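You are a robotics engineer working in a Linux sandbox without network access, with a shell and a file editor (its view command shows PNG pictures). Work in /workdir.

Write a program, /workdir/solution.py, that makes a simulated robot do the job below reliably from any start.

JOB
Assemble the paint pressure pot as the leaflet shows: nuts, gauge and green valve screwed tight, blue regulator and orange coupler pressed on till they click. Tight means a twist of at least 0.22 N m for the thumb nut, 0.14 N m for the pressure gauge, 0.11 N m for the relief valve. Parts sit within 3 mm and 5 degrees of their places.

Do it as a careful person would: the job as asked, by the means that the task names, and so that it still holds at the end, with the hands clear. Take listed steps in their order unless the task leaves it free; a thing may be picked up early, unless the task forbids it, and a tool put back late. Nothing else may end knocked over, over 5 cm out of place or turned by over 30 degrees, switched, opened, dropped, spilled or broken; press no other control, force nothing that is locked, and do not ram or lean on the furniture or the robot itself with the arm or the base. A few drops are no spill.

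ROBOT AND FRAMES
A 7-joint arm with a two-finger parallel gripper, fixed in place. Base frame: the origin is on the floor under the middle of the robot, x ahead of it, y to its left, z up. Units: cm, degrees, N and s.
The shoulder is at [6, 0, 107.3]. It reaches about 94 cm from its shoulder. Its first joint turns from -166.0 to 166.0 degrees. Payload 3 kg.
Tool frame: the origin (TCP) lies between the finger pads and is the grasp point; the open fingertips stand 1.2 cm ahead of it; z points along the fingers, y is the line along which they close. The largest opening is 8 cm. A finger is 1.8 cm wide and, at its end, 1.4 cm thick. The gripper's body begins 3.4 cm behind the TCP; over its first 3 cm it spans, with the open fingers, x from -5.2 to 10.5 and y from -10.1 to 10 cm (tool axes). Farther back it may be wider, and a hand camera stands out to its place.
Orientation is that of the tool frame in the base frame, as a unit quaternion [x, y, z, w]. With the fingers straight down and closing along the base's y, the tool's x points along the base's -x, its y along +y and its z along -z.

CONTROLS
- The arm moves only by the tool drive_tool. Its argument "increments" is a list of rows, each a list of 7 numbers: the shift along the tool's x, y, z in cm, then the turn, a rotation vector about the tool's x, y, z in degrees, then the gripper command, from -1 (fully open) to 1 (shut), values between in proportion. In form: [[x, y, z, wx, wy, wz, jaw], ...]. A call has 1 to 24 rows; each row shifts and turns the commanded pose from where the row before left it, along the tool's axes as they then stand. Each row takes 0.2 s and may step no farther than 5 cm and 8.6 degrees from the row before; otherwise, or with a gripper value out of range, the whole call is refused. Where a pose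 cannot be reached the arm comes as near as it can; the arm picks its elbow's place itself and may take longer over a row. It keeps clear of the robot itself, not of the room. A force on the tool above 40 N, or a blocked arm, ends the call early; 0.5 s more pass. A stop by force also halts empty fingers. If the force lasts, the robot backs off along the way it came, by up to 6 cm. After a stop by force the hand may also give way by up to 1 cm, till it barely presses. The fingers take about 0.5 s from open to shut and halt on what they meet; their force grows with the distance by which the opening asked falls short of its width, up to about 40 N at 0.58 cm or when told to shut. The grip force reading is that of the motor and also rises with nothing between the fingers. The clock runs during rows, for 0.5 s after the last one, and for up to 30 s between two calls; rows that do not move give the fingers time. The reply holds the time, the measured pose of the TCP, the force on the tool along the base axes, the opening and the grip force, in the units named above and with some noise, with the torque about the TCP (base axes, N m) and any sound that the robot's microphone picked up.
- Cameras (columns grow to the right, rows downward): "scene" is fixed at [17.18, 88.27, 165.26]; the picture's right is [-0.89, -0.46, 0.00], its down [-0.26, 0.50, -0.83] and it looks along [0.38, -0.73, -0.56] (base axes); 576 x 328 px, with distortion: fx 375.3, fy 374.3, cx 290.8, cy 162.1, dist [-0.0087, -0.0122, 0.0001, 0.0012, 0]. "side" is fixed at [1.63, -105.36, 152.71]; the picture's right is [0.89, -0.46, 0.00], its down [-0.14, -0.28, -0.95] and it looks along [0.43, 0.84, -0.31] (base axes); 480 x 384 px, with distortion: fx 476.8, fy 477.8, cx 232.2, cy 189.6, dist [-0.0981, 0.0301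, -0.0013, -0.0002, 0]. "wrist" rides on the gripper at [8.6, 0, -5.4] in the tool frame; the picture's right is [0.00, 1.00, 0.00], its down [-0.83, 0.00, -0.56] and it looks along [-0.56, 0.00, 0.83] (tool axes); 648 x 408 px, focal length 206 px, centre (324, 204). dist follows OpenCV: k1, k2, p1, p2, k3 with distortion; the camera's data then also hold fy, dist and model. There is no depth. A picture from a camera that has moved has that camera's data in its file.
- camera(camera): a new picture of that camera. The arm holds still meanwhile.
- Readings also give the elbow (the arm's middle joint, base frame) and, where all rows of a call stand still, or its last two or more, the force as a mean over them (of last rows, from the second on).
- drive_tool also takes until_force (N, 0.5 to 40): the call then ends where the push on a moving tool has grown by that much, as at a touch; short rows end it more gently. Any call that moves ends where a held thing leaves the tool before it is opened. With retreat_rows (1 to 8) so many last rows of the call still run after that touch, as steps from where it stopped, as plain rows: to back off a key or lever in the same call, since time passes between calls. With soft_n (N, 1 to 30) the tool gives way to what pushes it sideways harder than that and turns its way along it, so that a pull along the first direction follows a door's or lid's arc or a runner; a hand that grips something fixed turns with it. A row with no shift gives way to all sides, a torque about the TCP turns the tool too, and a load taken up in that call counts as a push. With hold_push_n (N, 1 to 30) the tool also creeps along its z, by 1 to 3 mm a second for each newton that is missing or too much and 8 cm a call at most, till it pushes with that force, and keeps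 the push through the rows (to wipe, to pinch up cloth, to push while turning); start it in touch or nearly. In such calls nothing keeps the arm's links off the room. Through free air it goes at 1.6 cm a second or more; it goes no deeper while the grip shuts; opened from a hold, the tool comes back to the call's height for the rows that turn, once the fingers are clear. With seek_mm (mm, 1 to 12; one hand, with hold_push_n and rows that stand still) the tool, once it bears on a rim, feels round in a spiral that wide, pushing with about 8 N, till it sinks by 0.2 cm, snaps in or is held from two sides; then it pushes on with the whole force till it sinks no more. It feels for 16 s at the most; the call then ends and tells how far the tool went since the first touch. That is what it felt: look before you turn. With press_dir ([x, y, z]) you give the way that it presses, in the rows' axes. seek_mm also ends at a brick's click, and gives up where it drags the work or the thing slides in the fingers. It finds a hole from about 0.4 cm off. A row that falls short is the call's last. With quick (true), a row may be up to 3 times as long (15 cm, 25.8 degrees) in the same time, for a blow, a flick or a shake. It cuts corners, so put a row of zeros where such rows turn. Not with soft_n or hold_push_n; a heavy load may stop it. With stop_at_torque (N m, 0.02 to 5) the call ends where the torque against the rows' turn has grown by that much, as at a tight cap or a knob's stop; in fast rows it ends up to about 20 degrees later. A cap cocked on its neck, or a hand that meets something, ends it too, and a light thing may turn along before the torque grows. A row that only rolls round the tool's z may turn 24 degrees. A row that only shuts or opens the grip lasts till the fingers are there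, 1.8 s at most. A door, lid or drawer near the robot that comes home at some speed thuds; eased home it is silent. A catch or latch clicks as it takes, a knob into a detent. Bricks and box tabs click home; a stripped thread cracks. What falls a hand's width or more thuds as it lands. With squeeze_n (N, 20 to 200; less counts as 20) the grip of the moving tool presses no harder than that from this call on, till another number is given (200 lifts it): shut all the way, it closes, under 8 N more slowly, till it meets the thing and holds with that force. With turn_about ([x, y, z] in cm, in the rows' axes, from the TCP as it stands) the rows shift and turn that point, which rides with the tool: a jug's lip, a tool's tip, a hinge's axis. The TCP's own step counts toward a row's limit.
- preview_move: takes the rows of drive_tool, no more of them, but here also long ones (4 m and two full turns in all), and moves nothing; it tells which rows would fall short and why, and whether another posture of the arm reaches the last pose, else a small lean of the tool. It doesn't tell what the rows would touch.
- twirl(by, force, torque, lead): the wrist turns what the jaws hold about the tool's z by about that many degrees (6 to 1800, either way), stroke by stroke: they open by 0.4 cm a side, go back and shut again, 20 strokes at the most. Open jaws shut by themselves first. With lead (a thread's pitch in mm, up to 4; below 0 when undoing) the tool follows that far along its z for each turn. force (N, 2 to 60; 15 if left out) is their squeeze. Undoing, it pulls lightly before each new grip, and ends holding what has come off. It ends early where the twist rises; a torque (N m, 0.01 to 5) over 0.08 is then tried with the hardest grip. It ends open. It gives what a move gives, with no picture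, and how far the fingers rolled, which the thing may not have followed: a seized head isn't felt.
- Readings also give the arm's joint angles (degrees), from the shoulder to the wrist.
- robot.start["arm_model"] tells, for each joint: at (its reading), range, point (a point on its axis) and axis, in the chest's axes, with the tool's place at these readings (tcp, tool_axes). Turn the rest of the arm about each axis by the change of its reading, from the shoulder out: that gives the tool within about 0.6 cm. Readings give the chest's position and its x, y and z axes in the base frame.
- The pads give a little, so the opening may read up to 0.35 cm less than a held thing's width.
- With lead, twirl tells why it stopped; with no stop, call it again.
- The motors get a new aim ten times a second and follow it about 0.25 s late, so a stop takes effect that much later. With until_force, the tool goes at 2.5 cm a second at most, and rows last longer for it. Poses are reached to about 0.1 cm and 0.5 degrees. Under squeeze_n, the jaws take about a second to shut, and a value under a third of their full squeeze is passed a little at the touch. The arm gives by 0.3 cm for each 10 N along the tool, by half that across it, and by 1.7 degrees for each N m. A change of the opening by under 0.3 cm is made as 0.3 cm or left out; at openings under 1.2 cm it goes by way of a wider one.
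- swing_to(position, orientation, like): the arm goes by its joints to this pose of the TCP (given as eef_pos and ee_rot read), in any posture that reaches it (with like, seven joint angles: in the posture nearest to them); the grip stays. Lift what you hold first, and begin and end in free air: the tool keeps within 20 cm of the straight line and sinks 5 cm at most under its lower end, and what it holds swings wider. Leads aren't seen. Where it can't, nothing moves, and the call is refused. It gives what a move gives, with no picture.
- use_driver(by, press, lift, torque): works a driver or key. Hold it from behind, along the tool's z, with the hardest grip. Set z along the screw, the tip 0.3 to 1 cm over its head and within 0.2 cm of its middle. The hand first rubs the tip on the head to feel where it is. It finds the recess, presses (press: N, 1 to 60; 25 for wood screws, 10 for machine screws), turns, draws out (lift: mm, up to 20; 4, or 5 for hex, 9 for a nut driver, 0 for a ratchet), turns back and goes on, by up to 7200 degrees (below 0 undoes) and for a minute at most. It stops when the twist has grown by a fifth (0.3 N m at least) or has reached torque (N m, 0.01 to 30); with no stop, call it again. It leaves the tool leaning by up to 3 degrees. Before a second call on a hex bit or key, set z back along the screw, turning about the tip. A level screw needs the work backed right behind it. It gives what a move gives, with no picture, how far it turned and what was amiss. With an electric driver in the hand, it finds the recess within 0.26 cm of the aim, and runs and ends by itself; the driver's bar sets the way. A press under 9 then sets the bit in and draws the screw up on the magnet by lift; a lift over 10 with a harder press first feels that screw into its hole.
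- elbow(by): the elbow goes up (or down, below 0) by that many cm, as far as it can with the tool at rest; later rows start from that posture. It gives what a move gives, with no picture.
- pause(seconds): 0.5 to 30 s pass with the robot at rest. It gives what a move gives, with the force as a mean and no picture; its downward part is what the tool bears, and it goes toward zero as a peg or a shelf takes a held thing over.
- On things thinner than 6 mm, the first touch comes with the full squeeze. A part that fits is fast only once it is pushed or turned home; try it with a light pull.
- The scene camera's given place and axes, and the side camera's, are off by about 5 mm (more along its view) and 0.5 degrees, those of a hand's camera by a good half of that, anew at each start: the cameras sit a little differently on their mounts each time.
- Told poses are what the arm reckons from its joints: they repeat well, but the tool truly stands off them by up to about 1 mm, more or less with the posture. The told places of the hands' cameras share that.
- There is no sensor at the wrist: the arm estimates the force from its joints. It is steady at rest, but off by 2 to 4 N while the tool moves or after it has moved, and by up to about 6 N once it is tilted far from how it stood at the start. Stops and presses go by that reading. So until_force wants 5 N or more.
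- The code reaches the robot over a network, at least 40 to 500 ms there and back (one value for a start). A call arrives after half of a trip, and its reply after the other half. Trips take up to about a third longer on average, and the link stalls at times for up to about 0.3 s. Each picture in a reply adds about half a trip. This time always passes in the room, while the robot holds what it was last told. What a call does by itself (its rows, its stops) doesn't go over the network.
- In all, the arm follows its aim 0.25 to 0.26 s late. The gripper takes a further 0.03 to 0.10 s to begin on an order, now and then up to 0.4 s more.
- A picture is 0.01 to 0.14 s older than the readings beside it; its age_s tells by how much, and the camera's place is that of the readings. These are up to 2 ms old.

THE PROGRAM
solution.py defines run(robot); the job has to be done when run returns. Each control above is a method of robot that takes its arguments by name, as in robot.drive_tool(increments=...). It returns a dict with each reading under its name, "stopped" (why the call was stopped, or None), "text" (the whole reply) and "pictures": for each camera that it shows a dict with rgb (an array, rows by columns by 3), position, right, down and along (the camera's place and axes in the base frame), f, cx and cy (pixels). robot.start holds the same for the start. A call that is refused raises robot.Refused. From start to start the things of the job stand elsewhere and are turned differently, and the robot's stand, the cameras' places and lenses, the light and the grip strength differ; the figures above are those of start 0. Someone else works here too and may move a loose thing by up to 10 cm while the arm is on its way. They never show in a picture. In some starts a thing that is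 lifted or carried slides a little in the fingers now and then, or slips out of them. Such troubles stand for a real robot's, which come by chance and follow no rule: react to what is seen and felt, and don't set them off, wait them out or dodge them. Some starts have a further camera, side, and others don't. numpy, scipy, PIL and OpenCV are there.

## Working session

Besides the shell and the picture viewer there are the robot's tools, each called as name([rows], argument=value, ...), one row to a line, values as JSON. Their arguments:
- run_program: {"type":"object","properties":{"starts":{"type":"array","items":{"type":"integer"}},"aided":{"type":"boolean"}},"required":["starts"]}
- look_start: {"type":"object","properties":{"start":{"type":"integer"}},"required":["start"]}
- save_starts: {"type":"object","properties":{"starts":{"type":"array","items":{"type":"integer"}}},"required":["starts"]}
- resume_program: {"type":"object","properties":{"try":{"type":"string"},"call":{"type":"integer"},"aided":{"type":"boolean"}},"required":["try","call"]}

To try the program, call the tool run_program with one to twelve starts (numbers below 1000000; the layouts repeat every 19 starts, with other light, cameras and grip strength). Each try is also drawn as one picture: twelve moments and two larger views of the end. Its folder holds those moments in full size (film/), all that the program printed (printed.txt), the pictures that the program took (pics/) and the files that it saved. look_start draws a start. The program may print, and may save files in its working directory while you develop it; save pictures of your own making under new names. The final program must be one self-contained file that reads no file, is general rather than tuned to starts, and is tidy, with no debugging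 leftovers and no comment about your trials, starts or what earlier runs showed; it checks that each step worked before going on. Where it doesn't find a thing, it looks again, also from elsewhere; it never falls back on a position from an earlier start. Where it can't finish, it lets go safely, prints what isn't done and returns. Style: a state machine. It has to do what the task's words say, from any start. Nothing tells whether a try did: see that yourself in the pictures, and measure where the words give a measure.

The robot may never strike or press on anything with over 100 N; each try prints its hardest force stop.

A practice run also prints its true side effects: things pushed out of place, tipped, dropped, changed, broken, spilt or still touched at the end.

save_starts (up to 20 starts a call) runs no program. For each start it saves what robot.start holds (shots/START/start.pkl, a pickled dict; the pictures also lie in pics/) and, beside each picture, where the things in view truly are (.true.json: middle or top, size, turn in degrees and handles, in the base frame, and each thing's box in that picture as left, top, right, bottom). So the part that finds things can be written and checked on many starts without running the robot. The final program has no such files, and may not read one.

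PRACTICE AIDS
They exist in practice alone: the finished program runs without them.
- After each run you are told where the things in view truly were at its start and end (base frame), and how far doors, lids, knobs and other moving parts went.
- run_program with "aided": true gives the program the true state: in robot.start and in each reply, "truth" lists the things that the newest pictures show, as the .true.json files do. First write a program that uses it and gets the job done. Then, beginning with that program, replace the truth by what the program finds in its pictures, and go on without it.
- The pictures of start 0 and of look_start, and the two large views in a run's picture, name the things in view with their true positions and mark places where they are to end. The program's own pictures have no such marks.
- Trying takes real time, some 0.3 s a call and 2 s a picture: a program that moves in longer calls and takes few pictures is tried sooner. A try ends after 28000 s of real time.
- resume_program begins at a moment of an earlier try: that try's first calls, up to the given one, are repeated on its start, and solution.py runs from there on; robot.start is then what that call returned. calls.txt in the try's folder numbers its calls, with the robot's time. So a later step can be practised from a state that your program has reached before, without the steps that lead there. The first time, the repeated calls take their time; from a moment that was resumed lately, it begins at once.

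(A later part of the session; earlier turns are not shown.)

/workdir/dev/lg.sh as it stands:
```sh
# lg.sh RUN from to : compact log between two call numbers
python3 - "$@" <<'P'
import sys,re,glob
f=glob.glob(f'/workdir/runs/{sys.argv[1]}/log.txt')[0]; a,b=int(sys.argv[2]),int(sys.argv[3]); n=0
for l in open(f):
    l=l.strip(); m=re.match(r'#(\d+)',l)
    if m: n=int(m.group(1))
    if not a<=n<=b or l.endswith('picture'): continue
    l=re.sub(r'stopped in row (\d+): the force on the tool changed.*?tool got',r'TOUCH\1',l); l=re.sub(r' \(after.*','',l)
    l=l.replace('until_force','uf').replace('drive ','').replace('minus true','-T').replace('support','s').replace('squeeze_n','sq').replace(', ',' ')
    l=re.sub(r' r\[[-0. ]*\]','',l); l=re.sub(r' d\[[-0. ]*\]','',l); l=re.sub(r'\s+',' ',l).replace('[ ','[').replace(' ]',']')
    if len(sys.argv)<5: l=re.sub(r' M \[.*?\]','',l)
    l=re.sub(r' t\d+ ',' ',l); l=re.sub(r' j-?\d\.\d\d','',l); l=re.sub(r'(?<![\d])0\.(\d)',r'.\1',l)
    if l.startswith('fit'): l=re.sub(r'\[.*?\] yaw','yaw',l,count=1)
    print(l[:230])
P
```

run_program(starts=[57,58,59,61,62,63,64,65], aided=true)

```text
start 57: the program ran to its end; ended at 1007 s after 470 calls; force stops 0; side effects: none; picture: runs/019_start57/film.png
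truly, at the start (base frame, cm): lid gasket middle [75.0, -22.3, 98.7], turned -90.0 degrees; pot liner middle [64.0, -8.0, 102.3], turned -90.0 degrees; pot lid middle [72.5, 43.0, 99.9], turned -90.0 degrees; brass washer middle [51.5, 48.5, 98.5], turned -90.0 degrees; brass washer middle [51.5, 41.5, 98.5], turned -90.0 degrees; brass washer middle [51.5, 34.5, 98.5], turned -90.0 degrees; pickup tube middle [60.5, -21.0, 104.8], turned -90.0 degrees; thumb nut middle [57.5, 48.3, 98.9], turned -90.0 degrees; thumb nut middle [57.5, 41.3, 98.9], turned -90.0 degrees; thumb nut middle [57.5, 34.3, 98.9], turned -90.0 degrees; pressure gauge middle [52.0, -20.0, 99.8], turned -90.0 degrees; relief valve middle [52.0, -13.5, 99.6], turned -90.0 degrees; air regulator middle [52.0, -27.0, 100.2], turned -90.0 degrees; hose coupler middle [52.0, -7.5, 99.4], turned -90.0 degrees; pressure pot body middle [60.5, 11.5, 103.6], turned -90.0 degrees
truly, at the end (base frame, cm): pot liner middle [60.6, 11.2, 103.9], turned -90.0 degrees; pot lid middle [60.6, 11.5, 109.7], turned -89.0 degrees; brass washer middle [56.6, 4.4, 108.4], turned -45.0 degrees; brass washer middle [56.5, 18.4, 108.4], turned -135.0 degrees; brass washer middle [68.7, 11.6, 108.4], turned -89.0 degrees; pickup tube middle [60.6, 11.5, 107.4], turned -79.0 degrees; thumb nut middle [56.6, 4.2, 109.9], turned -89.0 degrees; thumb nut middle [56.5, 18.5, 109.9], turned 37.0 degrees; thumb nut middle [68.8, 11.5, 109.9], turned -18.0 degrees; pressure gauge middle [62.9, 15.6, 112.2], turned 3.0 degrees; relief valve middle [55.9, 11.4, 112.0], turned 46.0 degrees; air regulator middle [63.0, 7.4, 112.7], turned -134.0 degrees; hose coupler middle [60.6, 11.5, 115.4], turned -89.0 degrees; pressure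 pot body middle [60.5, 11.5, 103.6], turned -89.0 degrees
truly, parts that move: palm sander switch turns from 0 (shut) to 50 (open) degrees: -0 at the start, -0 to -0 on the way, -0 at the end
470 The pot is assembled.
calls 470 t 1007 cpu 29

start 58: the program ran to its end; ended at 897 s after 469 calls; force stops 1, the hardest at 40 N; side effects: none; picture: runs/019_start58/film.png
truly, at the start (base frame, cm): lid gasket middle [75.0, -22.3, 98.7], turned -90.0 degrees; pot liner middle [64.0, -8.0, 102.3], turned -90.0 degrees; pot lid middle [72.5, 43.0, 99.9], turned -90.0 degrees; brass washer middle [51.5, 48.5, 98.5], turned -90.0 degrees; brass washer middle [51.5, 41.5, 98.5], turned -90.0 degrees; brass washer middle [51.5, 34.5, 98.5], turned -90.0 degrees; pickup tube middle [60.5, -21.0, 104.8], turned -90.0 degrees; thumb nut middle [57.5, 48.3, 98.9], turned -90.0 degrees; thumb nut middle [57.5, 41.3, 98.9], turned -90.0 degrees; thumb nut middle [57.5, 34.3, 98.9], turned -90.0 degrees; pressure gauge middle [52.0, -20.0, 99.8], turned -90.0 degrees; relief valve middle [52.0, -13.5, 99.6], turned -90.0 degrees; air regulator middle [52.0, -27.0, 100.2], turned -90.0 degrees; hose coupler middle [52.0, -7.5, 99.4], turned -90.0 degrees; pressure pot body middle [60.5, 11.5, 103.6], turned -90.0 degrees; pressure pot work board middle [70.0, 11.5, 97.0], turned -90.0 degrees
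truly, at the end (base frame, cm): lid gasket middle [60.6, 11.4, 107.1], turned -73.0 degrees; pot liner middle [60.6, 11.5, 103.9], turned -89.0 degrees; pot lid middle [60.6, 11.6, 109.7], turned -89.0 degrees; brass washer middle [56.7, 4.5, 108.4], turned -44.0 degrees; brass washer middle [56.5, 18.5, 108.4], turned -135.0 degrees; brass washer middle [68.7, 11.7, 108.4], turned -103.0 degrees; pickup tube middle [60.6, 11.6, 107.4], turned -89.0 degrees; thumb nut middle [56.8, 4.4, 109.9], turned -11.0 degrees; thumb nut middle [56.6, 18.4, 109.9], turned -42.0 degrees; thumb nut middle [68.9, 11.6, 109.9], turned -22.0 degrees; pressure gauge middle [62.9, 15.7, 112.2], turned 15.0 degrees; relief valve middle [55.9, 11.5, 112.0], turned 108.0 degrees; air regulator middle [63.0, 7.6, 112.7], turned -134.0 degrees; hose coupler middle [60.6, 11.6, 115.4], turned -89.0 degrees; pressure pot body middle [60.6, 11.5, 103.6], turned -89.0 degrees; pressure pot work board middle [70.0, 11.5, 97.0], turned -90.0 degrees
truly, parts that move: palm sander switch turns from 0 (shut) to 50 (open) degrees: -0 at the start, -0 to -0 on the way, -0 at the end
469 The pot is assembled.
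calls 469 t 897 cpu 28

start 59: the program ran to its end; ended at 1002 s after 487 calls; force stops 0; side effects: none; picture: runs/019_start59/film.png
truly, at the start (base frame, cm): lid gasket middle [75.0, -27.3, 98.7], turned -90.0 degrees; pot liner middle [64.0, -13.0, 102.3], turned -90.0 degrees; pot lid middle [72.5, 38.0, 99.9], turned -90.0 degrees; brass washer middle [51.5, 43.5, 98.5], turned -90.0 degrees; brass washer middle [51.5, 36.5, 98.5], turned -90.0 degrees; brass washer middle [51.5, 29.5, 98.5], turned -90.0 degrees; pickup tube middle [60.5, -26.0, 104.8], turned -90.0 degrees; thumb nut middle [57.5, 43.3, 98.9], turned -90.0 degrees; thumb nut middle [57.5, 36.3, 98.9], turned -90.0 degrees; thumb nut middle [57.5, 29.3, 98.9], turned -90.0 degrees; pressure gauge middle [52.0, -25.0, 99.8], turned -90.0 degrees; relief valve middle [52.0, -18.5, 99.6], turned -90.0 degrees; air regulator middle [52.0, -32.0, 100.2], turned -90.0 degrees; hose coupler middle [52.0, -12.5, 99.4], turned -90.0 degrees; pressure pot body middle [60.5, 6.5, 103.6], turned -90.0 degrees; leaflet middle [83.7, 6.5, 115.4], turned -90.0 degrees
truly, at the end (base frame, cm): lid gasket middle [60.3, 6.3, 107.1], turned -76.0 degrees; pot liner middle [60.4, 6.3, 103.9], turned -91.0 degrees; pot lid middle [60.4, 6.4, 109.7], turned -91.0 degrees; brass washer middle [56.2, -0.5, 108.4], turned -46.0 degrees; brass washer middle [56.4, 13.5, 108.4], turned -137.0 degrees; brass washer middle [68.4, 6.3, 108.4], turned -90.0 degrees; pickup tube middle [60.3, 6.4, 107.4], turned -88.0 degrees; thumb nut middle [56.2, -0.7, 109.9], turned -75.0 degrees; thumb nut middle [56.5, 13.6, 109.9], turned 34.0 degrees; thumb nut middle [68.5, 6.2, 109.9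], turned -23.0 degrees; pressure gauge middle [62.8, 10.4, 112.2], turned 2.0 degrees; relief valve middle [55.7, 6.5, 112.0], turned 43.0 degrees; air regulator middle [62.6, 2.3, 112.7], turned -126.0 degrees; hose coupler middle [60.3, 6.4, 115.4], turned -91.0 degrees; pressure pot body middle [60.3, 6.4, 103.6], turned -91.0 degrees; leaflet middle [83.7, 6.5, 115.4], turned -90.0 degrees
truly, parts that move: palm sander switch turns from 0 (shut) to 50 (open) degrees: -0 at the start, -0 to -0 on the way, -0 at the end
487 The pot is assembled.
calls 487 t 1002 cpu 32

start 61: the program ran to its end; ended at 971 s after 495 calls; force stops 0; side effects: none; picture: runs/019_start61/film.png
truly, at the start (base frame, cm): lid gasket middle [65.3, 33.7, 98.7], turned -45.0 degrees; pot liner middle [47.4, 36.1, 102.3], turned -45.0 degrees; pot lid middle [17.3, 78.1, 99.9], turned -45.0 degrees; brass washer middle [-1.4, 67.2, 98.5], turned -45.0 degrees; brass washer middle [3.5, 62.2, 98.5], turned -45.0 degrees; brass washer middle [8.5, 57.3, 98.5], turned -45.0 degrees; pickup tube middle [54.1, 24.4, 104.8], turned -45.0 degrees; thumb nut middle [2.9, 71.3, 98.9], turned -45.0 degrees; thumb nut middle [7.9, 66.4, 98.9], turned -45.0 degrees; thumb nut middle [12.8, 61.4, 98.9], turned -45.0 degrees; pressure gauge middle [47.4, 19.1, 99.8], turned -45.0 degrees; relief valve middle [42.8, 23.7, 99.6], turned -45.0 degrees; air regulator middle [52.3, 14.1, 100.2], turned -45.0 degrees; hose coupler middle [38.5, 27.9, 99.4], turned -45.0 degrees
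truly, at the end (base frame, cm): lid gasket middle [31.4, 47.2, 107.1], turned -27.0 degrees; pot liner middle [31.0, 47.2, 103.9], turned -43.0 degrees; pot lid middle [31.1, 47.3, 109.7], turned -42.0 degrees; brass washer middle [33.6, 39.6, 108.4], turned 3.0 degrees; brass washer middle [36.5, 53.3, 108.4], turned -47.0 degrees; pickup tube middle [31.1, 47.3, 107.4], turned -41.0 degrees; thumb nut middle [33.7, 39.6, 109.9], turned 29.0 degrees; thumb nut middle [23.4, 49.0, 109.9], turned 19.0 degrees; thumb nut middle [36.7, 53.3, 109.9], turned 29.0 degrees; pressure gauge middle [29.6, 51.7, 112.2], turned 49.0 degrees; relief valve middle [28.0, 43.8, 112.0], turned 154.0 degrees; air regulator middle [35.7, 46.3, 112.7], turned -38.0 degrees; hose coupler middle [31.1, 47.3, 115.4], turned -41.0 degrees
truly, parts that move: palm sander switch turns from 0 (shut) to 50 (open) degrees: -0 at the start, -0 to -0 on the way, -0 at the end
204 START_THREAD: the thread did not take
216 START_THREAD: the thread did not take
495 The pot is assembled.
calls 495 t 972 cpu 31

start 62: the program ran to its end; ended at 972 s after 467 calls; force stops 0; side effects: none; picture: runs/019_start62/film.png
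truly, at the start (base frame, cm): lid gasket middle [65.3, 26.7, 98.7], turned -45.0 degrees; pot liner middle [47.4, 29.0, 102.3], turned -45.0 degrees; pot lid middle [17.3, 71.1, 99.9], turned -45.0 degrees; brass washer middle [-1.4, 60.1, 98.5], turned -45.0 degrees; brass washer middle [3.5, 55.2, 98.5], turned -45.0 degrees; brass washer middle [8.5, 50.2, 98.5], turned -45.0 degrees; pickup tube middle [54.1, 17.3, 104.8], turned -45.0 degrees; thumb nut middle [2.9, 64.2, 98.9], turned -45.0 degrees; thumb nut middle [7.9, 59.3, 98.9], turned -45.0 degrees; thumb nut middle [12.8, 54.3, 98.9], turned -45.0 degrees; pressure gauge middle [47.4, 12.0, 99.8], turned -45.0 degrees; relief valve middle [42.8, 16.6, 99.6], turned -45.0 degrees; air regulator middle [52.3, 7.1, 100.2], turned -45.0 degrees; hose coupler middle [38.5, 20.9, 99.4], turned -45.0 degrees; pressure pot body middle [31.1, 40.3, 103.6], turned -45.0 degrees
truly, at the end (base frame, cm): lid gasket middle [31.3, 40.3, 107.1], turned -31.0 degrees; pot liner middle [31.1, 40.3, 103.9], turned -45.0 degrees; pot lid middle [31.3, 40.4, 109.7], turned -44.0 degrees; brass washer middle [33.4, 32.6, 108.4], turned 11.0 degrees; brass washer middle [23.4, 42.4, 108.4], turned -90.0 degrees; brass washer middle [36.7, 46.1, 108.4], turned -44.0 degrees; pickup tube middle [31.2, 40.5, 107.4], turned -70.0 degrees; thumb nut middle [33.5, 32.6, 109.9], turned 4.0 degrees; thumb nut middle [23.4, 42.3, 109.9], turned -23.0 degrees; thumb nut middle [36.9, 46.3, 109.9], turned 42.0 degrees; pressure gauge middle [30.0, 45.0, 112.2], turned 45.0 degrees; relief valve middle [28.0, 37.1, 112.0], turned 1.0 degrees; air regulator middle [52.3, 7.1, 100.2], turned -45.0 degrees; hose coupler middle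 [38.5, 20.9, 99.4], turned -45.0 degrees; pressure pot body middle [31.1, 40.4, 103.6], turned -44.0 degrees
truly, parts that move: palm sander switch turns from 0 (shut) to 50 (open) degrees: -0 at the start, -0 to -0 on the way, -0 at the end
67 INSERT: the lid does not go in
416 CARRY: the tube does not sit in the hand as it should
463 A tube is nowhere to be seen.
467 Not done: pickup tube through the lid; orange coupler clicked on; blue
calls 467 t 972 cpu 40

start 63: the program ran to its end; ended at 892 s after 455 calls; force stops 0; side effects: none; picture: runs/019_start63/film.png
truly, at the start (base frame, cm): lid gasket middle [75.9, 37.3, 98.7], turned -45.0 degrees; pot liner middle [58.0, 39.6, 102.3], turned -45.0 degrees; pot lid middle [27.9, 81.7, 99.9], turned -45.0 degrees; brass washer middle [9.2, 70.7, 98.5], turned -45.0 degrees; brass washer middle [14.1, 65.8, 98.5], turned -45.0 degrees; brass washer middle [19.1, 60.8, 98.5], turned -45.0 degrees; pickup tube middle [64.7, 27.9, 104.8], turned -45.0 degrees; thumb nut middle [13.5, 74.8, 98.9], turned -45.0 degrees; thumb nut middle [18.5, 69.9, 98.9], turned -45.0 degrees; thumb nut middle [23.4, 64.9, 98.9], turned -45.0 degrees; pressure gauge middle [58.0, 22.6, 99.8], turned -45.0 degrees; relief valve middle [53.4, 27.2, 99.6], turned -45.0 degrees; air regulator middle [62.9, 17.7, 100.2], turned -45.0 degrees; hose coupler middle [49.1, 31.5, 99.4], turned -45.0 degrees; pressure pot body middle [41.7, 50.9, 103.6], turned -45.0 degrees
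truly, at the end (base frame, cm): lid gasket middle [41.7, 51.0, 107.1], turned -77.0 degrees; pot liner middle [41.5, 51.0, 103.9], turned -45.0 degrees; pot lid middle [41.8, 51.0, 109.7], turned -46.0 degrees; brass washer middle [43.6, 43.2, 108.4], turned -107.0 degrees; brass washer middle [33.9, 53.3, 108.4], turned -91.0 degrees; brass washer middle [47.5, 56.6, 108.4], turned -46.0 degrees; pickup tube middle [50.7, 36.1, 98.4], turned 78.0 degrees; thumb nut middle [43.7, 43.1, 109.9], turned -22.0 degrees; thumb nut middle [33.8, 53.4, 109.9], turned 109.0 degrees; thumb nut middle [47.6, 56.6, 109.9], turned -6.0 degrees; pressure gauge middle [40.7, 55.6, 112.2], turned 59.0 degrees; relief valve middle [38.4, 47.8, 112.0], turned 89.0 degrees; air regulator middle [62.9, 17.7, 100.2], turned -45.0 degrees; hose coupler middle [49.1, 31.5, 99.4], turned -45.0 degrees; pressure pot body middle [41.6, 51.0, 103.6], turned -46.0 degrees
truly, parts that move: palm sander switch turns from 0 (shut) to 50 (open) degrees: -0 at the start, -0 to -0 on the way, -0 at the end
411 CARRY: stopped in row 9: the held thing left the tool; the commanded p
451 A tube is nowhere to be seen.
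455 Not done: pickup tube through the lid; orange coupler clicked on; blue
calls 455 t 892 cpu 33

start 64: the program ran to its end; ended at 938 s after 470 calls; force stops 0; side effects: none; picture: runs/019_start64/film.png
truly, at the start (base frame, cm): lid gasket middle [75.0, -22.3, 98.7], turned -90.0 degrees; pot liner middle [64.0, -8.0, 102.3], turned -90.0 degrees; pot lid middle [72.5, 43.0, 99.9], turned -90.0 degrees; brass washer middle [51.5, 48.5, 98.5], turned -90.0 degrees; brass washer middle [51.5, 41.5, 98.5], turned -90.0 degrees; brass washer middle [51.5, 34.5, 98.5], turned -90.0 degrees; pickup tube middle [60.5, -21.0, 104.8], turned -90.0 degrees; thumb nut middle [57.5, 48.3, 98.9], turned -90.0 degrees; thumb nut middle [57.5, 41.3, 98.9], turned -90.0 degrees; thumb nut middle [57.5, 34.3, 98.9], turned -90.0 degrees; pressure gauge middle [52.0, -20.0, 99.8], turned -90.0 degrees; relief valve middle [52.0, -13.5, 99.6], turned -90.0 degrees; air regulator middle [52.0, -27.0, 100.2], turned -90.0 degrees; hose coupler middle [52.0, -7.5, 99.4], turned -90.0 degrees; pressure pot body middle [60.5, 11.5, 103.6], turned -90.0 degrees
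truly, at the end (base frame, cm): lid gasket middle [60.4, 11.5, 107.1], turned -76.0 degrees; pot liner middle [60.3, 11.7, 103.9], turned -92.0 degrees; pot lid middle [60.5, 11.7, 109.7], turned -91.0 degrees; brass washer middle [56.3, 4.8, 108.4], turned -47.0 degrees; brass washer middle [56.5, 18.7, 108.4], turned -137.0 degrees; brass washer middle [68.5, 11.4, 108.4], turned -88.0 degrees; pickup tube middle [60.4, 11.6, 107.4], turned -77.0 degrees; thumb nut middle [56.2, 4.6, 109.9], turned -105.0 degrees; thumb nut middle [56.7, 18.8, 109.9], turned -2.0 degrees; thumb nut middle [68.7, 11.5, 109.9], turned -10.0 degrees; pressure gauge middle [62.9, 15.7, 112.2], turned 14.0 degrees; relief valve middle [55.8, 11.8, 112.0], turned 44.0 degrees; air regulator middle [62.7, 7.5, 112.7], turned -77.0 degrees; hose coupler middle [60.4, 11.6, 115.4], turned -91.0 degrees; pressure pot body middle [60.4, 11.7, 103.6], turned -91.0 degrees
truly, parts that move: palm sander switch turns from 0 (shut) to 50 (open) degrees: -0 at the start, -0 to -0 on the way, -0 at the end
470 The pot is assembled.
calls 470 t 938 cpu 28

start 65: the program ran to its end; ended at 1021 s after 488 calls; force stops 0; side effects: none; picture: runs/019_start65/film.png
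truly, at the start (base frame, cm): lid gasket middle [72.3, 26.7, 98.7], turned -45.0 degrees; pot liner middle [54.4, 29.0, 102.3], turned -45.0 degrees; pot lid middle [24.4, 71.1, 99.9], turned -45.0 degrees; brass washer middle [5.6, 60.1, 98.5], turned -45.0 degrees; brass washer middle [10.6, 55.2, 98.5], turned -45.0 degrees; brass washer middle [15.5, 50.2, 98.5], turned -45.0 degrees; pickup tube middle [61.2, 17.3, 104.8], turned -45.0 degrees; thumb nut middle [10.0, 64.2, 98.9], turned -45.0 degrees; thumb nut middle [14.9, 59.3, 98.9], turned -45.0 degrees; thumb nut middle [19.9, 54.3, 98.9], turned -45.0 degrees; pressure gauge middle [54.4, 12.0, 99.8], turned -45.0 degrees; relief valve middle [49.8, 16.6, 99.6], turned -45.0 degrees; air regulator middle [59.4, 7.1, 100.2], turned -45.0 degrees; hose coupler middle [45.6, 20.9, 99.4], turned -45.0 degrees
truly, at the end (base frame, cm): lid gasket middle [38.3, 40.1, 107.1], turned -45.0 degrees; pot liner middle [38.2, 40.2, 103.9], turned -45.0 degrees; pot lid middle [38.3, 40.2, 109.7], turned -45.0 degrees; brass washer middle [40.3, 32.4, 108.4], turned -1.0 degrees; brass washer middle [30.4, 42.3, 108.4], turned -92.0 degrees; brass washer middle [43.9, 45.9, 108.4], turned -46.0 degrees; pickup tube middle [38.3, 40.2, 107.4], turned -45.0 degrees; thumb nut middle [40.5, 32.4, 109.9], turned 16.0 degrees; thumb nut middle [30.6, 42.4, 109.9], turned 37.0 degrees; thumb nut middle [44.0, 45.8, 109.9], turned -74.0 degrees; pressure gauge middle [37.1, 44.8, 112.2], turned 45.0 degrees; relief valve middle [35.0, 36.9, 112.0], turned 159.0 degrees; air regulator middle [42.8, 39.0, 112.7], turned -76.0 degrees; hose coupler middle [38.3, 40.2, 115.4], turned -46.0 degrees
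truly, parts that move: palm sander switch turns from 0 (shut) to 50 (open) degrees: -0 at the start, -0 to -0 on the way, -0 at the end
488 The pot is assembled.
calls 488 t 1020 cpu 37
```

```bash
cd /workdir; bash dev/lg.sh 019_start62 410 424 | grep -v "^fit\|^== \(choose\|approach\|grasp\)"; echo; bash dev/lg.sh 019_start63 406 414 | grep -v "^fit"; echo; grep -n "above 40\|40 N\|force on the tool r" runs/019_start58/log.txt | cut -c1-330; echo; bash dev/lg.sh 019_start61 194 206 | grep -v "^fit"
```

```text
part True [54.05 17.4 97.47] yaw 45.0 tilt .0 | -T [-.05 .1 -.18] yaw .0 true tilt 0
#411 n8 d[-.09 .01 3.48] uf=7 -> [54.06 17.37 111.32] F [.2 -.8 .6] gap 3.54 J7 -39.9
#412 n4 d[-.02 .03 .6] uf=7 -> [54.05 17.41 110.67] F [1.4 -.5 .1] gap 3.54 J7 -39.9
#413 n1 sq=200 -> [54.05 17.42 110.68] F [1.3 -.3 .3] gap 1.92 J7 -39.9
#414 n12 d[.03 -.03 -5.7] uf=13 -> [54.03 17.46 116.34] F [-.4 -.5 -2.7] gap .67 J7 -39.9
== carry pickup tube through the lid
#415 n17 d[-12.37 29.8 -10.54] r[0. -0. -15.] -> [31.15 40.48 126.78] F [.3 -.2 -1.3] gap .67 J7 -21.8
held False change [0. 0. 0.] [0. 0. 0.] [31.15 40.44 113.56] yaw 60.6 tilt .4 | -T [-.01 .03 1.81] yaw .0 true tilt 0
CARRY: the tube does not sit in the hand as it should
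== recover pickup tube through the lid
#417 n1 sq=200 -> [31.17 40.47 126.77] F [.3 -.2 -.8] gap 3.58 J7 -21.9
#418 n8 d[.02 -0. -4.] uf=13 -> [31.2 40.49 130.74] F [.1 -.8 -1.8] gap 3.58 J7 -21.4
== search pickup tube through the lid
#419 n16 d[20.63 1.86 11.8] r[6. -36. 18.] -> [25.55 31.27 112.72] F [-2.2 -.8 -1.2] gap 3.58 J7 -17.7
#421 n22 d[-8.86 -7.19 .55] r[-23. 23. -90.] -> [32.34 39.7 116.73] F [-.8 -.1 -1.1] gap 3.58 J7 -91.6
#423 n22 d[8.4 7.83 -.15] r[23. -23. 90.] -> [25.51 31.11 112.7] F [-1.7 -.5 -.2] gap 3.58 J7 -18.0

part True [64.71 27.95 97.57] yaw 45.0 tilt .0 | -T [.01 .05 -.08] yaw .0 true tilt 0
#407 n8 d[.06 -.06 3.46] uf=7 -> [64.72 27.88 111.37] F [.1 .2 1.9] gap 3.54 J7 -62.1
#408 n4 d[-.07 .01 .56] uf=7 -> [64.73 27.97 110.77] F [-.6 -.1 1.5] gap 3.54 J7 -62.0
#409 n1 sq=200 -> [64.75 28.01 110.77] F [.0 -.4 2.0] gap 2.12 J7 -62.1
#410 n12 d[.02 -.01 -5.7] uf=13 -> [64.75 28.0 116.45] F [-.7 2.1 -.7] gap 2.12 J7 -62.4
== carry pickup tube through the lid
#411 n17 d[-23.02 23.11 -10.37] r[-0. 0. 1.] -> [53.69 39.16 128.17] F [-1.6 .6 -1.3] gap .0 J7 -47.2 stopped in row 9: the held thing left the tool; the commanded pose is now the measured one heard: thud
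CARRY: stopped in row 9: the held thing left the tool; the commanded pose is now the measured one
== recover pickup tube through the lid
#412 n1 sq=200 -> [53.68 39.14 128.18] F [-1.9 .7 .3] gap 3.6 J7 -47.4
#413 n8 d[.01 -0. -4.] uf=13 -> [53.69 39.15 132.13] F [-.8 -.2 .2] gap 3.6 J7 -46.9
== choose pickup tube through the lid
== search pickup tube through the lid
#414 n9 d[-2.93 -1.29 15.15] r[-5. 11. 50.] -> [55.13 40.35 116.73] F [-.6 1.3 .3] gap 3.6 J7 2.7

105:       #60 t98 drive n1 d[0. 0. 0.] r[0. 0. 0.] j1.00 squeeze_n=200 -> [72.46, 42.96, 101.67] F [0.9, 0.4, -1.0] M [0.11, 0.08, 0.26] gap 3.06 J7 -31.1 stopped in row 1: the force on the tool passed its limit at 40 N (the readings are from after the stop); the commanded pose is now the measured one

#194 n8 d[.02 -.02 -4.] uf=13 -> [7.7 66.54 104.28] F [-2.3 -1.3 .0] gap 3.0 J7 -17.2
== carry thumb nut 2 screwed tight
#195 n15 d[21.61 4.68 -9.53] r[0. -0. -64.] -> [23.43 49.4 113.84] F [-1.2 .5 .9] gap 3.0 J7 -114.4
held True change [.06 -.19 .06] [-.81 -.04 .45] [23.51 49.25 111.18] yaw 91.2 tilt .6 | -T [-.2 -.06 -.06] yaw -17.8 true tilt 0
== insert thumb nut 2 screwed tight
#197 n1 d[-0. -.24 .44] r[-0. -1. 1.] uf=7 -> [23.37 49.64 113.36] F [.4 .2 1.7] gap 3.0 J7 -113.8
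#198 n1 d[.06 -.01 .21] uf=7 -> [23.51 49.69 113.18] F [-2.9 .2 1.0] gap 3.0 J7 -113.2
#199 n1 d[-.08 .04 .28] uf=7 -> [23.37 49.67 112.87] F [.0 .1 3.0] gap 3.0 J7 -113.2
#200 n1 d[.06 .01 .22] uf=7 -> [23.48 49.67 112.63] F [-2.4 -1.4 .0] gap 3.0 J7 -114.1
#201 n9 d[.01 .01 .83] uf=5 -> [23.41 49.61 112.11] F [-2.5 -.5 .6] gap 2.98 J7 -113.9 TOUCH8
== start_thread thumb nut 2 screwed tight
#202 n24 d[.54 -.09 .14] r[3. 1. 184.] stop_at_torque=.4 -> [23.43 49.36 112.02] F [-3.3 -2.2 .6] gap 2.98 J7 68.4
#203 n4 d[.09 -.01 .01] r[0. 0. 32.] stop_at_torque=.4 -> [23.36 49.36 111.99] F [-2.0 .1 .2] gap 2.98 J7 99.2
#204 n6 d[-.01 -0. -.6] uf=7 -> [23.39 49.36 112.65] F [-1.5 -.5 1.1] gap 2.98 J7 99.2
START_THREAD: the thread did not take
== recover thumb nut 2 screwed tight
#205 n3 d[-.02 -.01 -1.15] uf=13 -> [23.35 49.38 113.83] F [-1.4 -.1 1.2] gap 2.98 J7 98.9
== carry thumb nut 2 screwed tight
#206 n24 d[-.11 .07 -0.] r[-1. 0. -175.] -> [23.39 49.62 113.81] F [-.9 -.6 -1.0] gap 2.98 J7 -72.3
```

View /workdir/runs/019_start63/film.png

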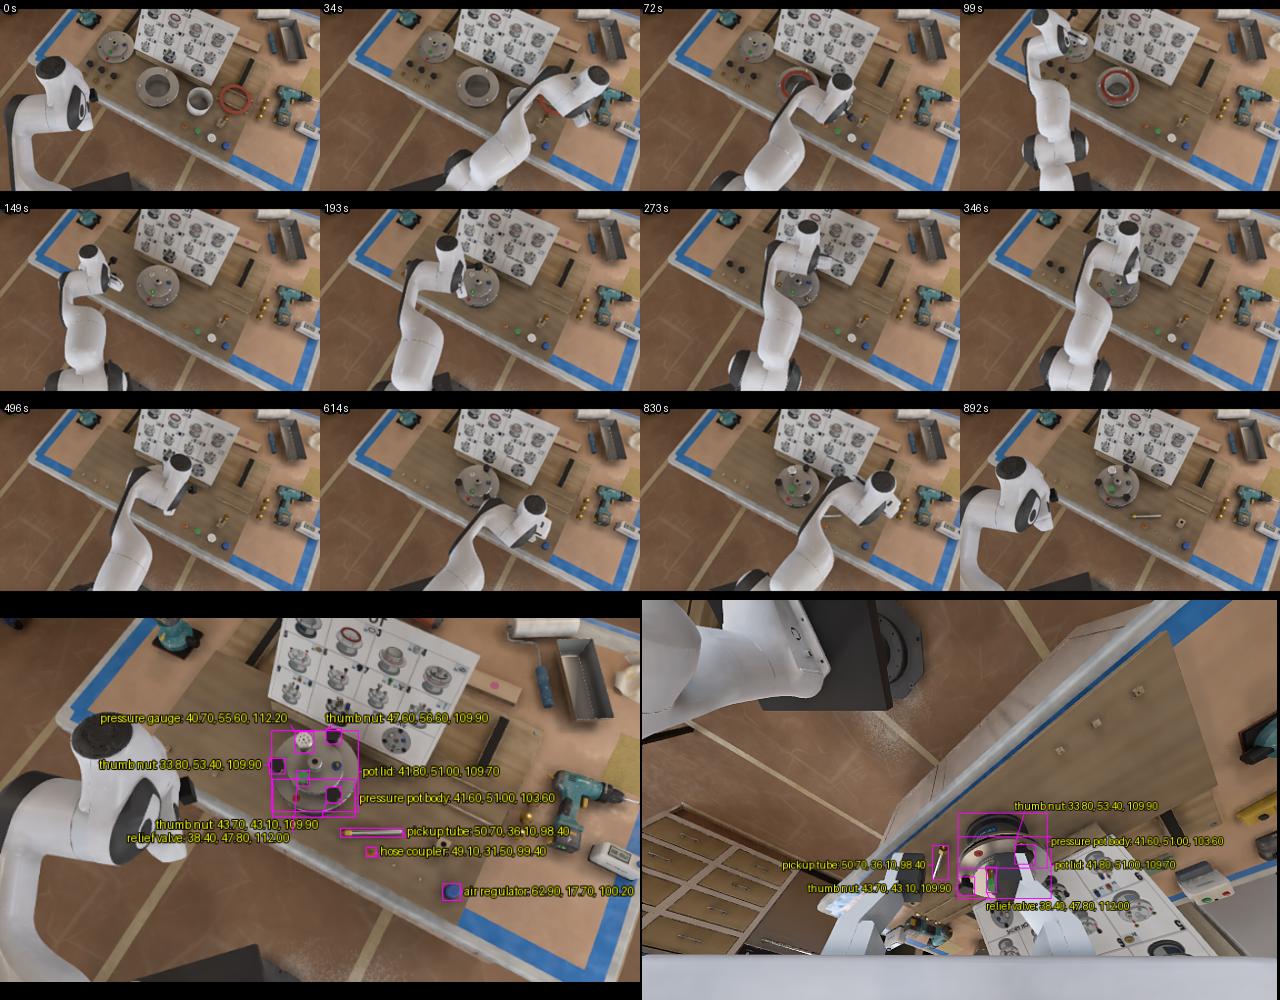

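```bash
cd /workdir; wc -l src/*; cat src/10_geometry.py src/20_shapes.py
```

```text
  183 src/10_geometry.py
  118 src/20_shapes.py
  306 src/30_vision.py
  141 src/40_world.py
  123 src/50_arm.py
  140 src/60_plan.py
  541 src/70_machine.py
 1552 total
"""Assemble the paint pressure pot, guided by the wrist camera and by touch.

Every part is modelled as a few coloured cylinders. Those models are fitted to the edges in the
pictures (on the board, in the hand and on the pot) and also keep the hand clear of obstacles.
Units are cm, degrees and N; a pose is a 4 x 4 matrix.
"""
import itertools
import math
from collections import Counter, namedtuple
from dataclasses import dataclass
from enum import Enum, auto

import cv2
import numpy as np
from scipy.spatial.transform import Rotation

UP = np.array([0.0, 0.0, 1.0])
DOWN = np.diag([-1.0, 1.0, -1.0])   # tool axes with the fingers straight down


# ---------------------------------------------------------------- poses

def rotation(vector):
    """Rotation matrix for a rotation vector in degrees."""
    return cv2.Rodrigues(np.radians(np.asarray(vector, float)))[0]


def rotation_vector(matrix):
    return Rotation.from_matrix(matrix).as_rotvec(degrees=True)


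def pose(position=(0, 0, 0), axes=None):
    result = np.eye(4)
    result[:3, 3] = position
    if axes is not None:
        result[:3, :3] = axes
    return result


def spin(angle):
    return rotation((0, 0, angle))


def inverse(frame):
    return pose(-frame[:3, 3] @ frame[:3, :3], frame[:3, :3].T)


def carried(frame, points):
    """Points given in a frame, in the coordinates of that frame's parent."""
    return np.asarray(points, float) @ frame[:3, :3].T + frame[:3, 3]


def shifted(frame, shift):
    return pose(frame[:3, 3] + shift, frame[:3, :3])


def polar(radius, angle, height=0.0):
    return np.array([radius * math.cos(math.radians(angle)), radius * math.sin(math.radians(angle)), height])


def bearing(vector):
    return math.degrees(math.atan2(vector[1], vector[0]))


def downward(position, yaw, lean=0.0):
    """A tool pose with the fingers down, but for a lean away from the camera's side."""
    return pose(position, spin(yaw) @ rotation((0, -lean, 0)) @ DOWN)


def tilt(frame):
    return math.degrees(math.acos(np.clip(frame[2, 2], -1, 1)))


def levelled(frame):
    return pose(frame[:3, 3], spin(bearing((frame[0, 0] + frame[1, 1], frame[1, 0] - frame[0, 1]))))


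def wrapped(angle, period=360.0):
    return (angle + period / 2) % period - period / 2


def apart(first, second):
    """Level distance between two poses."""
    return float(np.linalg.norm(first[:2, 3] - second[:2, 3]))


# ---------------------------------------------------------------- shapes

RED, ORANGE, BRASS, GREEN, BLUE, BLACK, STEEL, WHITE, SHADE = range(9)
MIRROR = 9      # takes on the colour of its surroundings
UNKNOWN = -1    # hides what is behind it, but is not looked for


def solid(colour, radius, low, high, bore=0.0, at=(0, 0)):
    return [(at[0], at[1], radius, bore, low, high, colour)]


def circle_of(angles, distance, colour, radius, low, high):
    return sum((solid(colour, radius, low, high, at=polar(distance, angle)) for angle in angles), [])


class Shape:
    """A body made of cylinders and tubes that stand along its own z axis."""

    def __init__(self, solids):
        self.solids = list(solids)
        table = np.array(self.solids, float)
        self.centre, self.radius, self.bore = table[:, :2], table[:, 2], table[:, 3]
        self.low, self.high, self.colour = table[:, 4], table[:, 5], table[:, 6].astype(int)
        self.extent = (np.linalg.norm(self.centre, axis=1) + self.radius).max()
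        self.height = self.high.max()
        self.middle = UP * (self.height + self.low.min()) / 2
        self.size = math.hypot(self.extent, self.height - self.middle[2])   # radius of a ball round it

    def cast(self, eye, rays):
        """For each ray from the eye, how far it goes till it meets a solid, and which one that is."""
        start = eye[:2] - self.centre
        square = np.maximum((rays[:, :2] ** 2).sum(1), 1e-12)[:, None]
        nearest = -(rays[:, :2] @ start.T) / square
        miss = (start ** 2).sum(1) / square - nearest ** 2
        outer, inner = self.radius ** 2 / square - miss, self.bore ** 2 / square - miss
        chord, hole = np.sqrt(np.maximum(outer, 0)), np.sqrt(np.maximum(inner, 0))
        climb = np.where(np.abs(rays[:, 2:]) < 1e-9, 1e-9, rays[:, 2:])
        at_low, at_high = (self.low - eye[2]) / climb, (self.high - eye[2]) / climb
        enter = np.maximum(np.minimum(at_low, at_high), nearest - chord)
        enter = np.where(np.abs(enter - nearest) < hole, nearest + hole, enter)
        leave = np.minimum(np.maximum(at_low, at_high), nearest + chord)
        depth = np.where((outer > 0) & (enter < leave) & (enter > 0), enter, np.inf)
        index = depth.argmin(1)
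        return depth[np.arange(len(rays)), index], index

    def contour(self, eye, spacing):
        """Points and tangents on the rims and on the sides as seen from the eye, with their solids."""
        pieces = []
        for index, (x, y, outer, bore, low, high, colour) in enumerate(self.solids):
            if colour == UNKNOWN:
                continue
            for radius in (outer, bore) if bore else (outer,):
                count = int(np.clip(2 * math.pi * radius / spacing, 10, 110))
                angles = np.arange(count) * 2 * math.pi / count
                cos, sin, zero = np.cos(angles), np.sin(angles), np.zeros(count)
                for height in (low, high) if high - low > 0.03 else (high,):
                    pieces.append([x + radius * cos, y + radius * sin, zero + height, -sin, cos, zero, zero + index])
            distance = math.hypot(eye[0] - x, eye[1] - y)
            count = min(int((high - low) / spacing), 24)
            if distance > outer and count:
                heights, zero = low + (np.arange(count) + 0.5) / count * (high - low), np.zeros(count)
                for side in (-1, 1):
                    angle = math.atan2(eye[1] - y, eye[0] - x) + side * math.acos(outer / distance)
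                    pieces.append([zero + x + outer * math.cos(angle), zero + y + outer * math.sin(angle),
                                   heights, zero, zero, zero + 1, zero + index])
        table = np.hstack(pieces).T
        return table[:, :3], table[:, 3:6], table[:, 6].astype(int)

    def distance(self, points):
        """How far each point is from the body; below zero inside it."""
        radial = np.linalg.norm(points[:, None, :2] - self.centre, axis=2)
        across = np.maximum(radial - self.radius, np.where(self.bore > 0, self.bore - radial, -np.inf))
        along = np.maximum(self.low - points[:, 2:], points[:, 2:] - self.high)
        outside = np.hypot(np.maximum(across, 0), np.maximum(along, 0))
        return (outside + np.minimum(np.maximum(across, along), 0))[:, self.colour != SHADE].min(1)

    def skin(self, spacing=1.5):
        """Points spread over the outside of the body."""
        points = []
        for x, y, radius, _, low, high, _ in self.solids:
            for height in np.linspace(low, high, 2 + int((high - low) / spacing)):
                points += [polar(radius, angle, height) + (x, y, 0)
                           for angle in np.linspace(0, 360, 6 + int(2 * math.pi * radius / spacing), endpoint=False)]
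        return np.array(points)


class Box:
    """A block between two corners; it only serves as an obstacle."""

    def __init__(self, low, high):
        self.middle, self.half = np.add(high, low) / 2, np.subtract(high, low) / 2

    def distance(self, points):
        beyond = np.abs(points - self.middle) - self.half
        return np.linalg.norm(np.maximum(beyond, 0), axis=1) + np.minimum(beyond.max(1), 0)


# The pot's frame lies in the middle of its flange, with x away from the red pin.
# A part's frame lies in the middle of its foot.
STUDS, PIN, STUD_CIRCLE = (0, 120, 240), 180, 8.1
GREEN_PORT, WHITE_PORT, BLUE_PORT, PORT_CIRCLE = 180, 60, 300, 4.7
POT_HEIGHT, LID_SEAT = 9.2, 0.6
FLANGE_COLOUR = np.array([153.0, 142.0, 135.5])

POT = Shape(solid(STEEL, 9.55, -0.1, 0, bore=5.56) + solid(SHADE, 5.56, -0.02, -0.01)
            + solid(UNKNOWN, 9.54, -1.0, -0.1) + solid(UNKNOWN, 6.5, -8.0, -1.0) + solid(UNKNOWN, 8.0, -POT_HEIGHT, -8.0)
            + circle_of(STUDS, STUD_CIRCLE, UNKNOWN, 0.4, 0, 2.8) + circle_of([PIN], STUD_CIRCLE, RED, 0.28, 0, 1.7))
GASKET = Shape(solid(RED, 7.53, 0, 0.6, bore=5.88))
LINER = Shape(solid(WHITE, 5.46, 7.5, 9.38, bore=5.0) + solid(SHADE, 5.25, 9.38, 9.39)
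              + sum((solid(WHITE, 5.03 + 0.08 * k, 1.5 * k, 1.5 * (k + 1)) for k in range(5)), []))
CLOSED_LID = Shape(solid(STEEL, 9.59, 0.7, 0.8) + solid(UNKNOWN, 9.58, 0, 0.7) + solid(UNKNOWN, 6.3, 0.8, 2.3)
                   + solid(UNKNOWN, 1.55, 2.3, 4.6) + solid(SHADE, 0.62, 4.6, 4.61)
                   + circle_of([PIN], STUD_CIRCLE, RED, 0.88, 0.8, 0.82)
                   + circle_of([GREEN_PORT], PORT_CIRCLE, GREEN, 1.1, 2.3, 2.54)
                   + circle_of([BLUE_PORT], PORT_CIRCLE, BLUE, 1.08, 2.3, 2.54)
                   + circle_of([WHITE_PORT], PORT_CIRCLE, UNKNOWN, 1.1, 2.3, 2.54)
                   + circle_of([GREEN_PORT, WHITE_PORT], PORT_CIRCLE, UNKNOWN, 0.32, 2.54, 3.4)
                   + circle_of([BLUE_PORT], PORT_CIRCLE, UNKNOWN, 0.5, 2.54, 3.7))
LID = Shape(CLOSED_LID.solids + circle_of(STUDS, STUD_CIRCLE, SHADE, 0.44, 0.8, 0.81))
WASHER = Shape(solid(BRASS, 1.07, 0.09, 0.38))
NUT = Shape(solid(BLACK, 1.38, 1.46, 2.65) + circle_of(range(0, 360, 72), 1.1, BLACK, 0.56, 1.46, 2.65)
            + solid(BLACK, 0.97, 0.06, 1.46))
VALVE = Shape(solid(GREEN, 1.21, 2.75, 3.88) + solid(BRASS, 0.78, 0, 1.0) + solid(BRASS, 0.68, 1.0, 2.75))
GAUGE = Shape(solid(WHITE, 1.76, 4.33, 4.42) + solid(MIRROR, 2.0, 2.92, 4.15)
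              + solid(BRASS, 0.87, 0, 1.0) + solid(BRASS, 0.7, 1.0, 2.92))
TUBE = Shape(solid(BRASS, 1.05, 11.92, 13.25) + solid(BRASS, 0.33, 13.25, 14.3) + solid(MIRROR, 0.55, 0, 11.92))
COUPLER = Shape(solid(ORANGE, 1.0, 0.07, 1.93) + solid(STEEL, 0.32, 1.93, 3.6))
REGULATOR = Shape(solid(BLUE, 1.39, 3.36, 5.02) + solid(BLUE, 1.1, 5.02, 5.3) + solid(BLACK, 1.58, 1.55, 3.36)
                  + solid(BRASS, 1.06, 0.04, 1.55))

# The board's frame lies on its top, under the pot. The leaflet leans back behind the pot.
BOARD_AREA, BENCH_DEPTH = ((-14, -43), (33, 43)), 5.6
FURNITURE = ((Box((*BOARD_AREA[0], -BENCH_DEPTH), (*BOARD_AREA[1], 0)), pose()),
             (Box((-150, -150, -100), (150, 150, -BENCH_DEPTH)), pose()),
             (Box((13, -21, 0), (33, 21, 4.4)), pose()),
             (Box((0, -21, 0), (15, 21, 36)), pose((13.5, 0, 4.4), rotation((0, 35.5, 0)))))


# ---------------------------------------------------------------- the kit and the leaflet's steps

Thread = namedtuple('Thread', 'turns pitch stroke torque')
Stand = namedtuple('Stand', 'height boxes')


@dataclass(frozen=True, eq=False)
class Kind:
    """How a kind of part looks, is held and goes in."""
    name: str
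    shape: Shape
    grip: float             # height of the TCP over the part's foot
    width: float            # between the jaws
    squeeze: float
    entry: float            # height over its seat at which it meets its counterpart
    rest: float = 0.0       # height at which it stops until it is turned or pressed
    wall: float = 0.0       # rings and cups are held by the wall, this far from their axis
    period: float = 0.0     # angle after which it looks the same again; 0 if it is round
    stand: Stand = Stand(0.0, ())
    thread: Thread = None
    clicks: bool = False

    @property
    def opening(self):
        return self.width + 1.4

    @property
    def keyed(self):
        return self.period == 360

    @property
    def large(self):
        return self.shape.extent > 4

    def turnings(self, frame):
        """Poses from which a fit has to start if the part's turn is unknown."""
        angles = (0, self.period / 3, -self.period / 3) if self.period and not self.keyed else (0,)
        return [frame @ pose(axes=spin(angle)) for angle in angles]


RAILS = Stand(0.8, [Box((x - 0.4, -8, -0.8), (x + 0.4, 8, 0)) for x in (-3.8, 3.8)])
PEDESTAL = Stand(0.7, [])
BLOCK = Stand(0.0, [Box((-1.4, -1.4, 0), (1.4, 1.4, 4.5))])

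KINDS = {kind.name: kind for kind in (
    Kind('lid', LID, 4.1, 3.05, 200, 2.2, period=360),
    Kind('gasket', GASKET, 0.9, 1.6, 25, 2.8, wall=6.7, stand=RAILS),
    Kind('liner', LINER, 9.0, 0.5, 20, 8.2, wall=5.2),
    Kind('regulator', REGULATOR, 4.65, 2.7, 200, 1.1, 0.1, clicks=True),
    Kind('gauge', GAUGE, 4.2, 3.95, 30, 0.9, 0.4, thread=Thread(3, 0.1, 288, 0.28)),
    Kind('valve', VALVE, 3.8, 2.45, 30, 0.72, 0.3, thread=Thread(3, 0.1, 270, 0.23)),
    Kind('coupler', COUPLER, 1.7, 1.95, 200, 1.0, 0.1, clicks=True),
    Kind('tube', TUBE, 13.25, 2.15, 200, 11.8, stand=BLOCK),
    Kind('nut', NUT, 2.7, 3.1, 30, 1.0, 0.72, period=72, thread=Thread(6, 0.125, 288, 0.38)),
    Kind('washer', WASHER, 0.9, 2.1, 200, 1.4, stand=PEDESTAL))}


@dataclass(frozen=True, eq=False)
class Step:
    title: str
    kind: Kind
    place: np.ndarray       # of the part's foot, in the pot's frame


STEPS = [Step(title, KINDS[name], np.asarray(place, float)) for title, name, place in (
    ('gasket on the flange', 'gasket', (0, 0, 0)),
    ('liner into the pot', 'liner', (0, 0, -7.6)),
    ('lid on, red hole over the pin', 'lid', (0, 0, LID_SEAT)),
    *((f'washer {n} on its stud', 'washer', polar(STUD_CIRCLE, angle, 1.4)) for n, angle in enumerate(STUDS, 1)),
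    *((f'thumb nut {n} screwed tight', 'nut', polar(STUD_CIRCLE, angle, 1.8)) for n, angle in enumerate(STUDS, 1)),
    ('green relief valve screwed tight', 'valve', polar(PORT_CIRCLE, GREEN_PORT, 3.2)),
    ('pressure gauge screwed tight', 'gauge', polar(PORT_CIRCLE, WHITE_PORT, 3.2)),
    ('pickup tube through the lid', 'tube', (0, 0, -6.6)),
    ('orange coupler clicked on', 'coupler', (0, 0, 6.8)),
    ('blue regulator clicked on', 'regulator', polar(PORT_CIRCLE, BLUE_PORT, 3.2)))]
```

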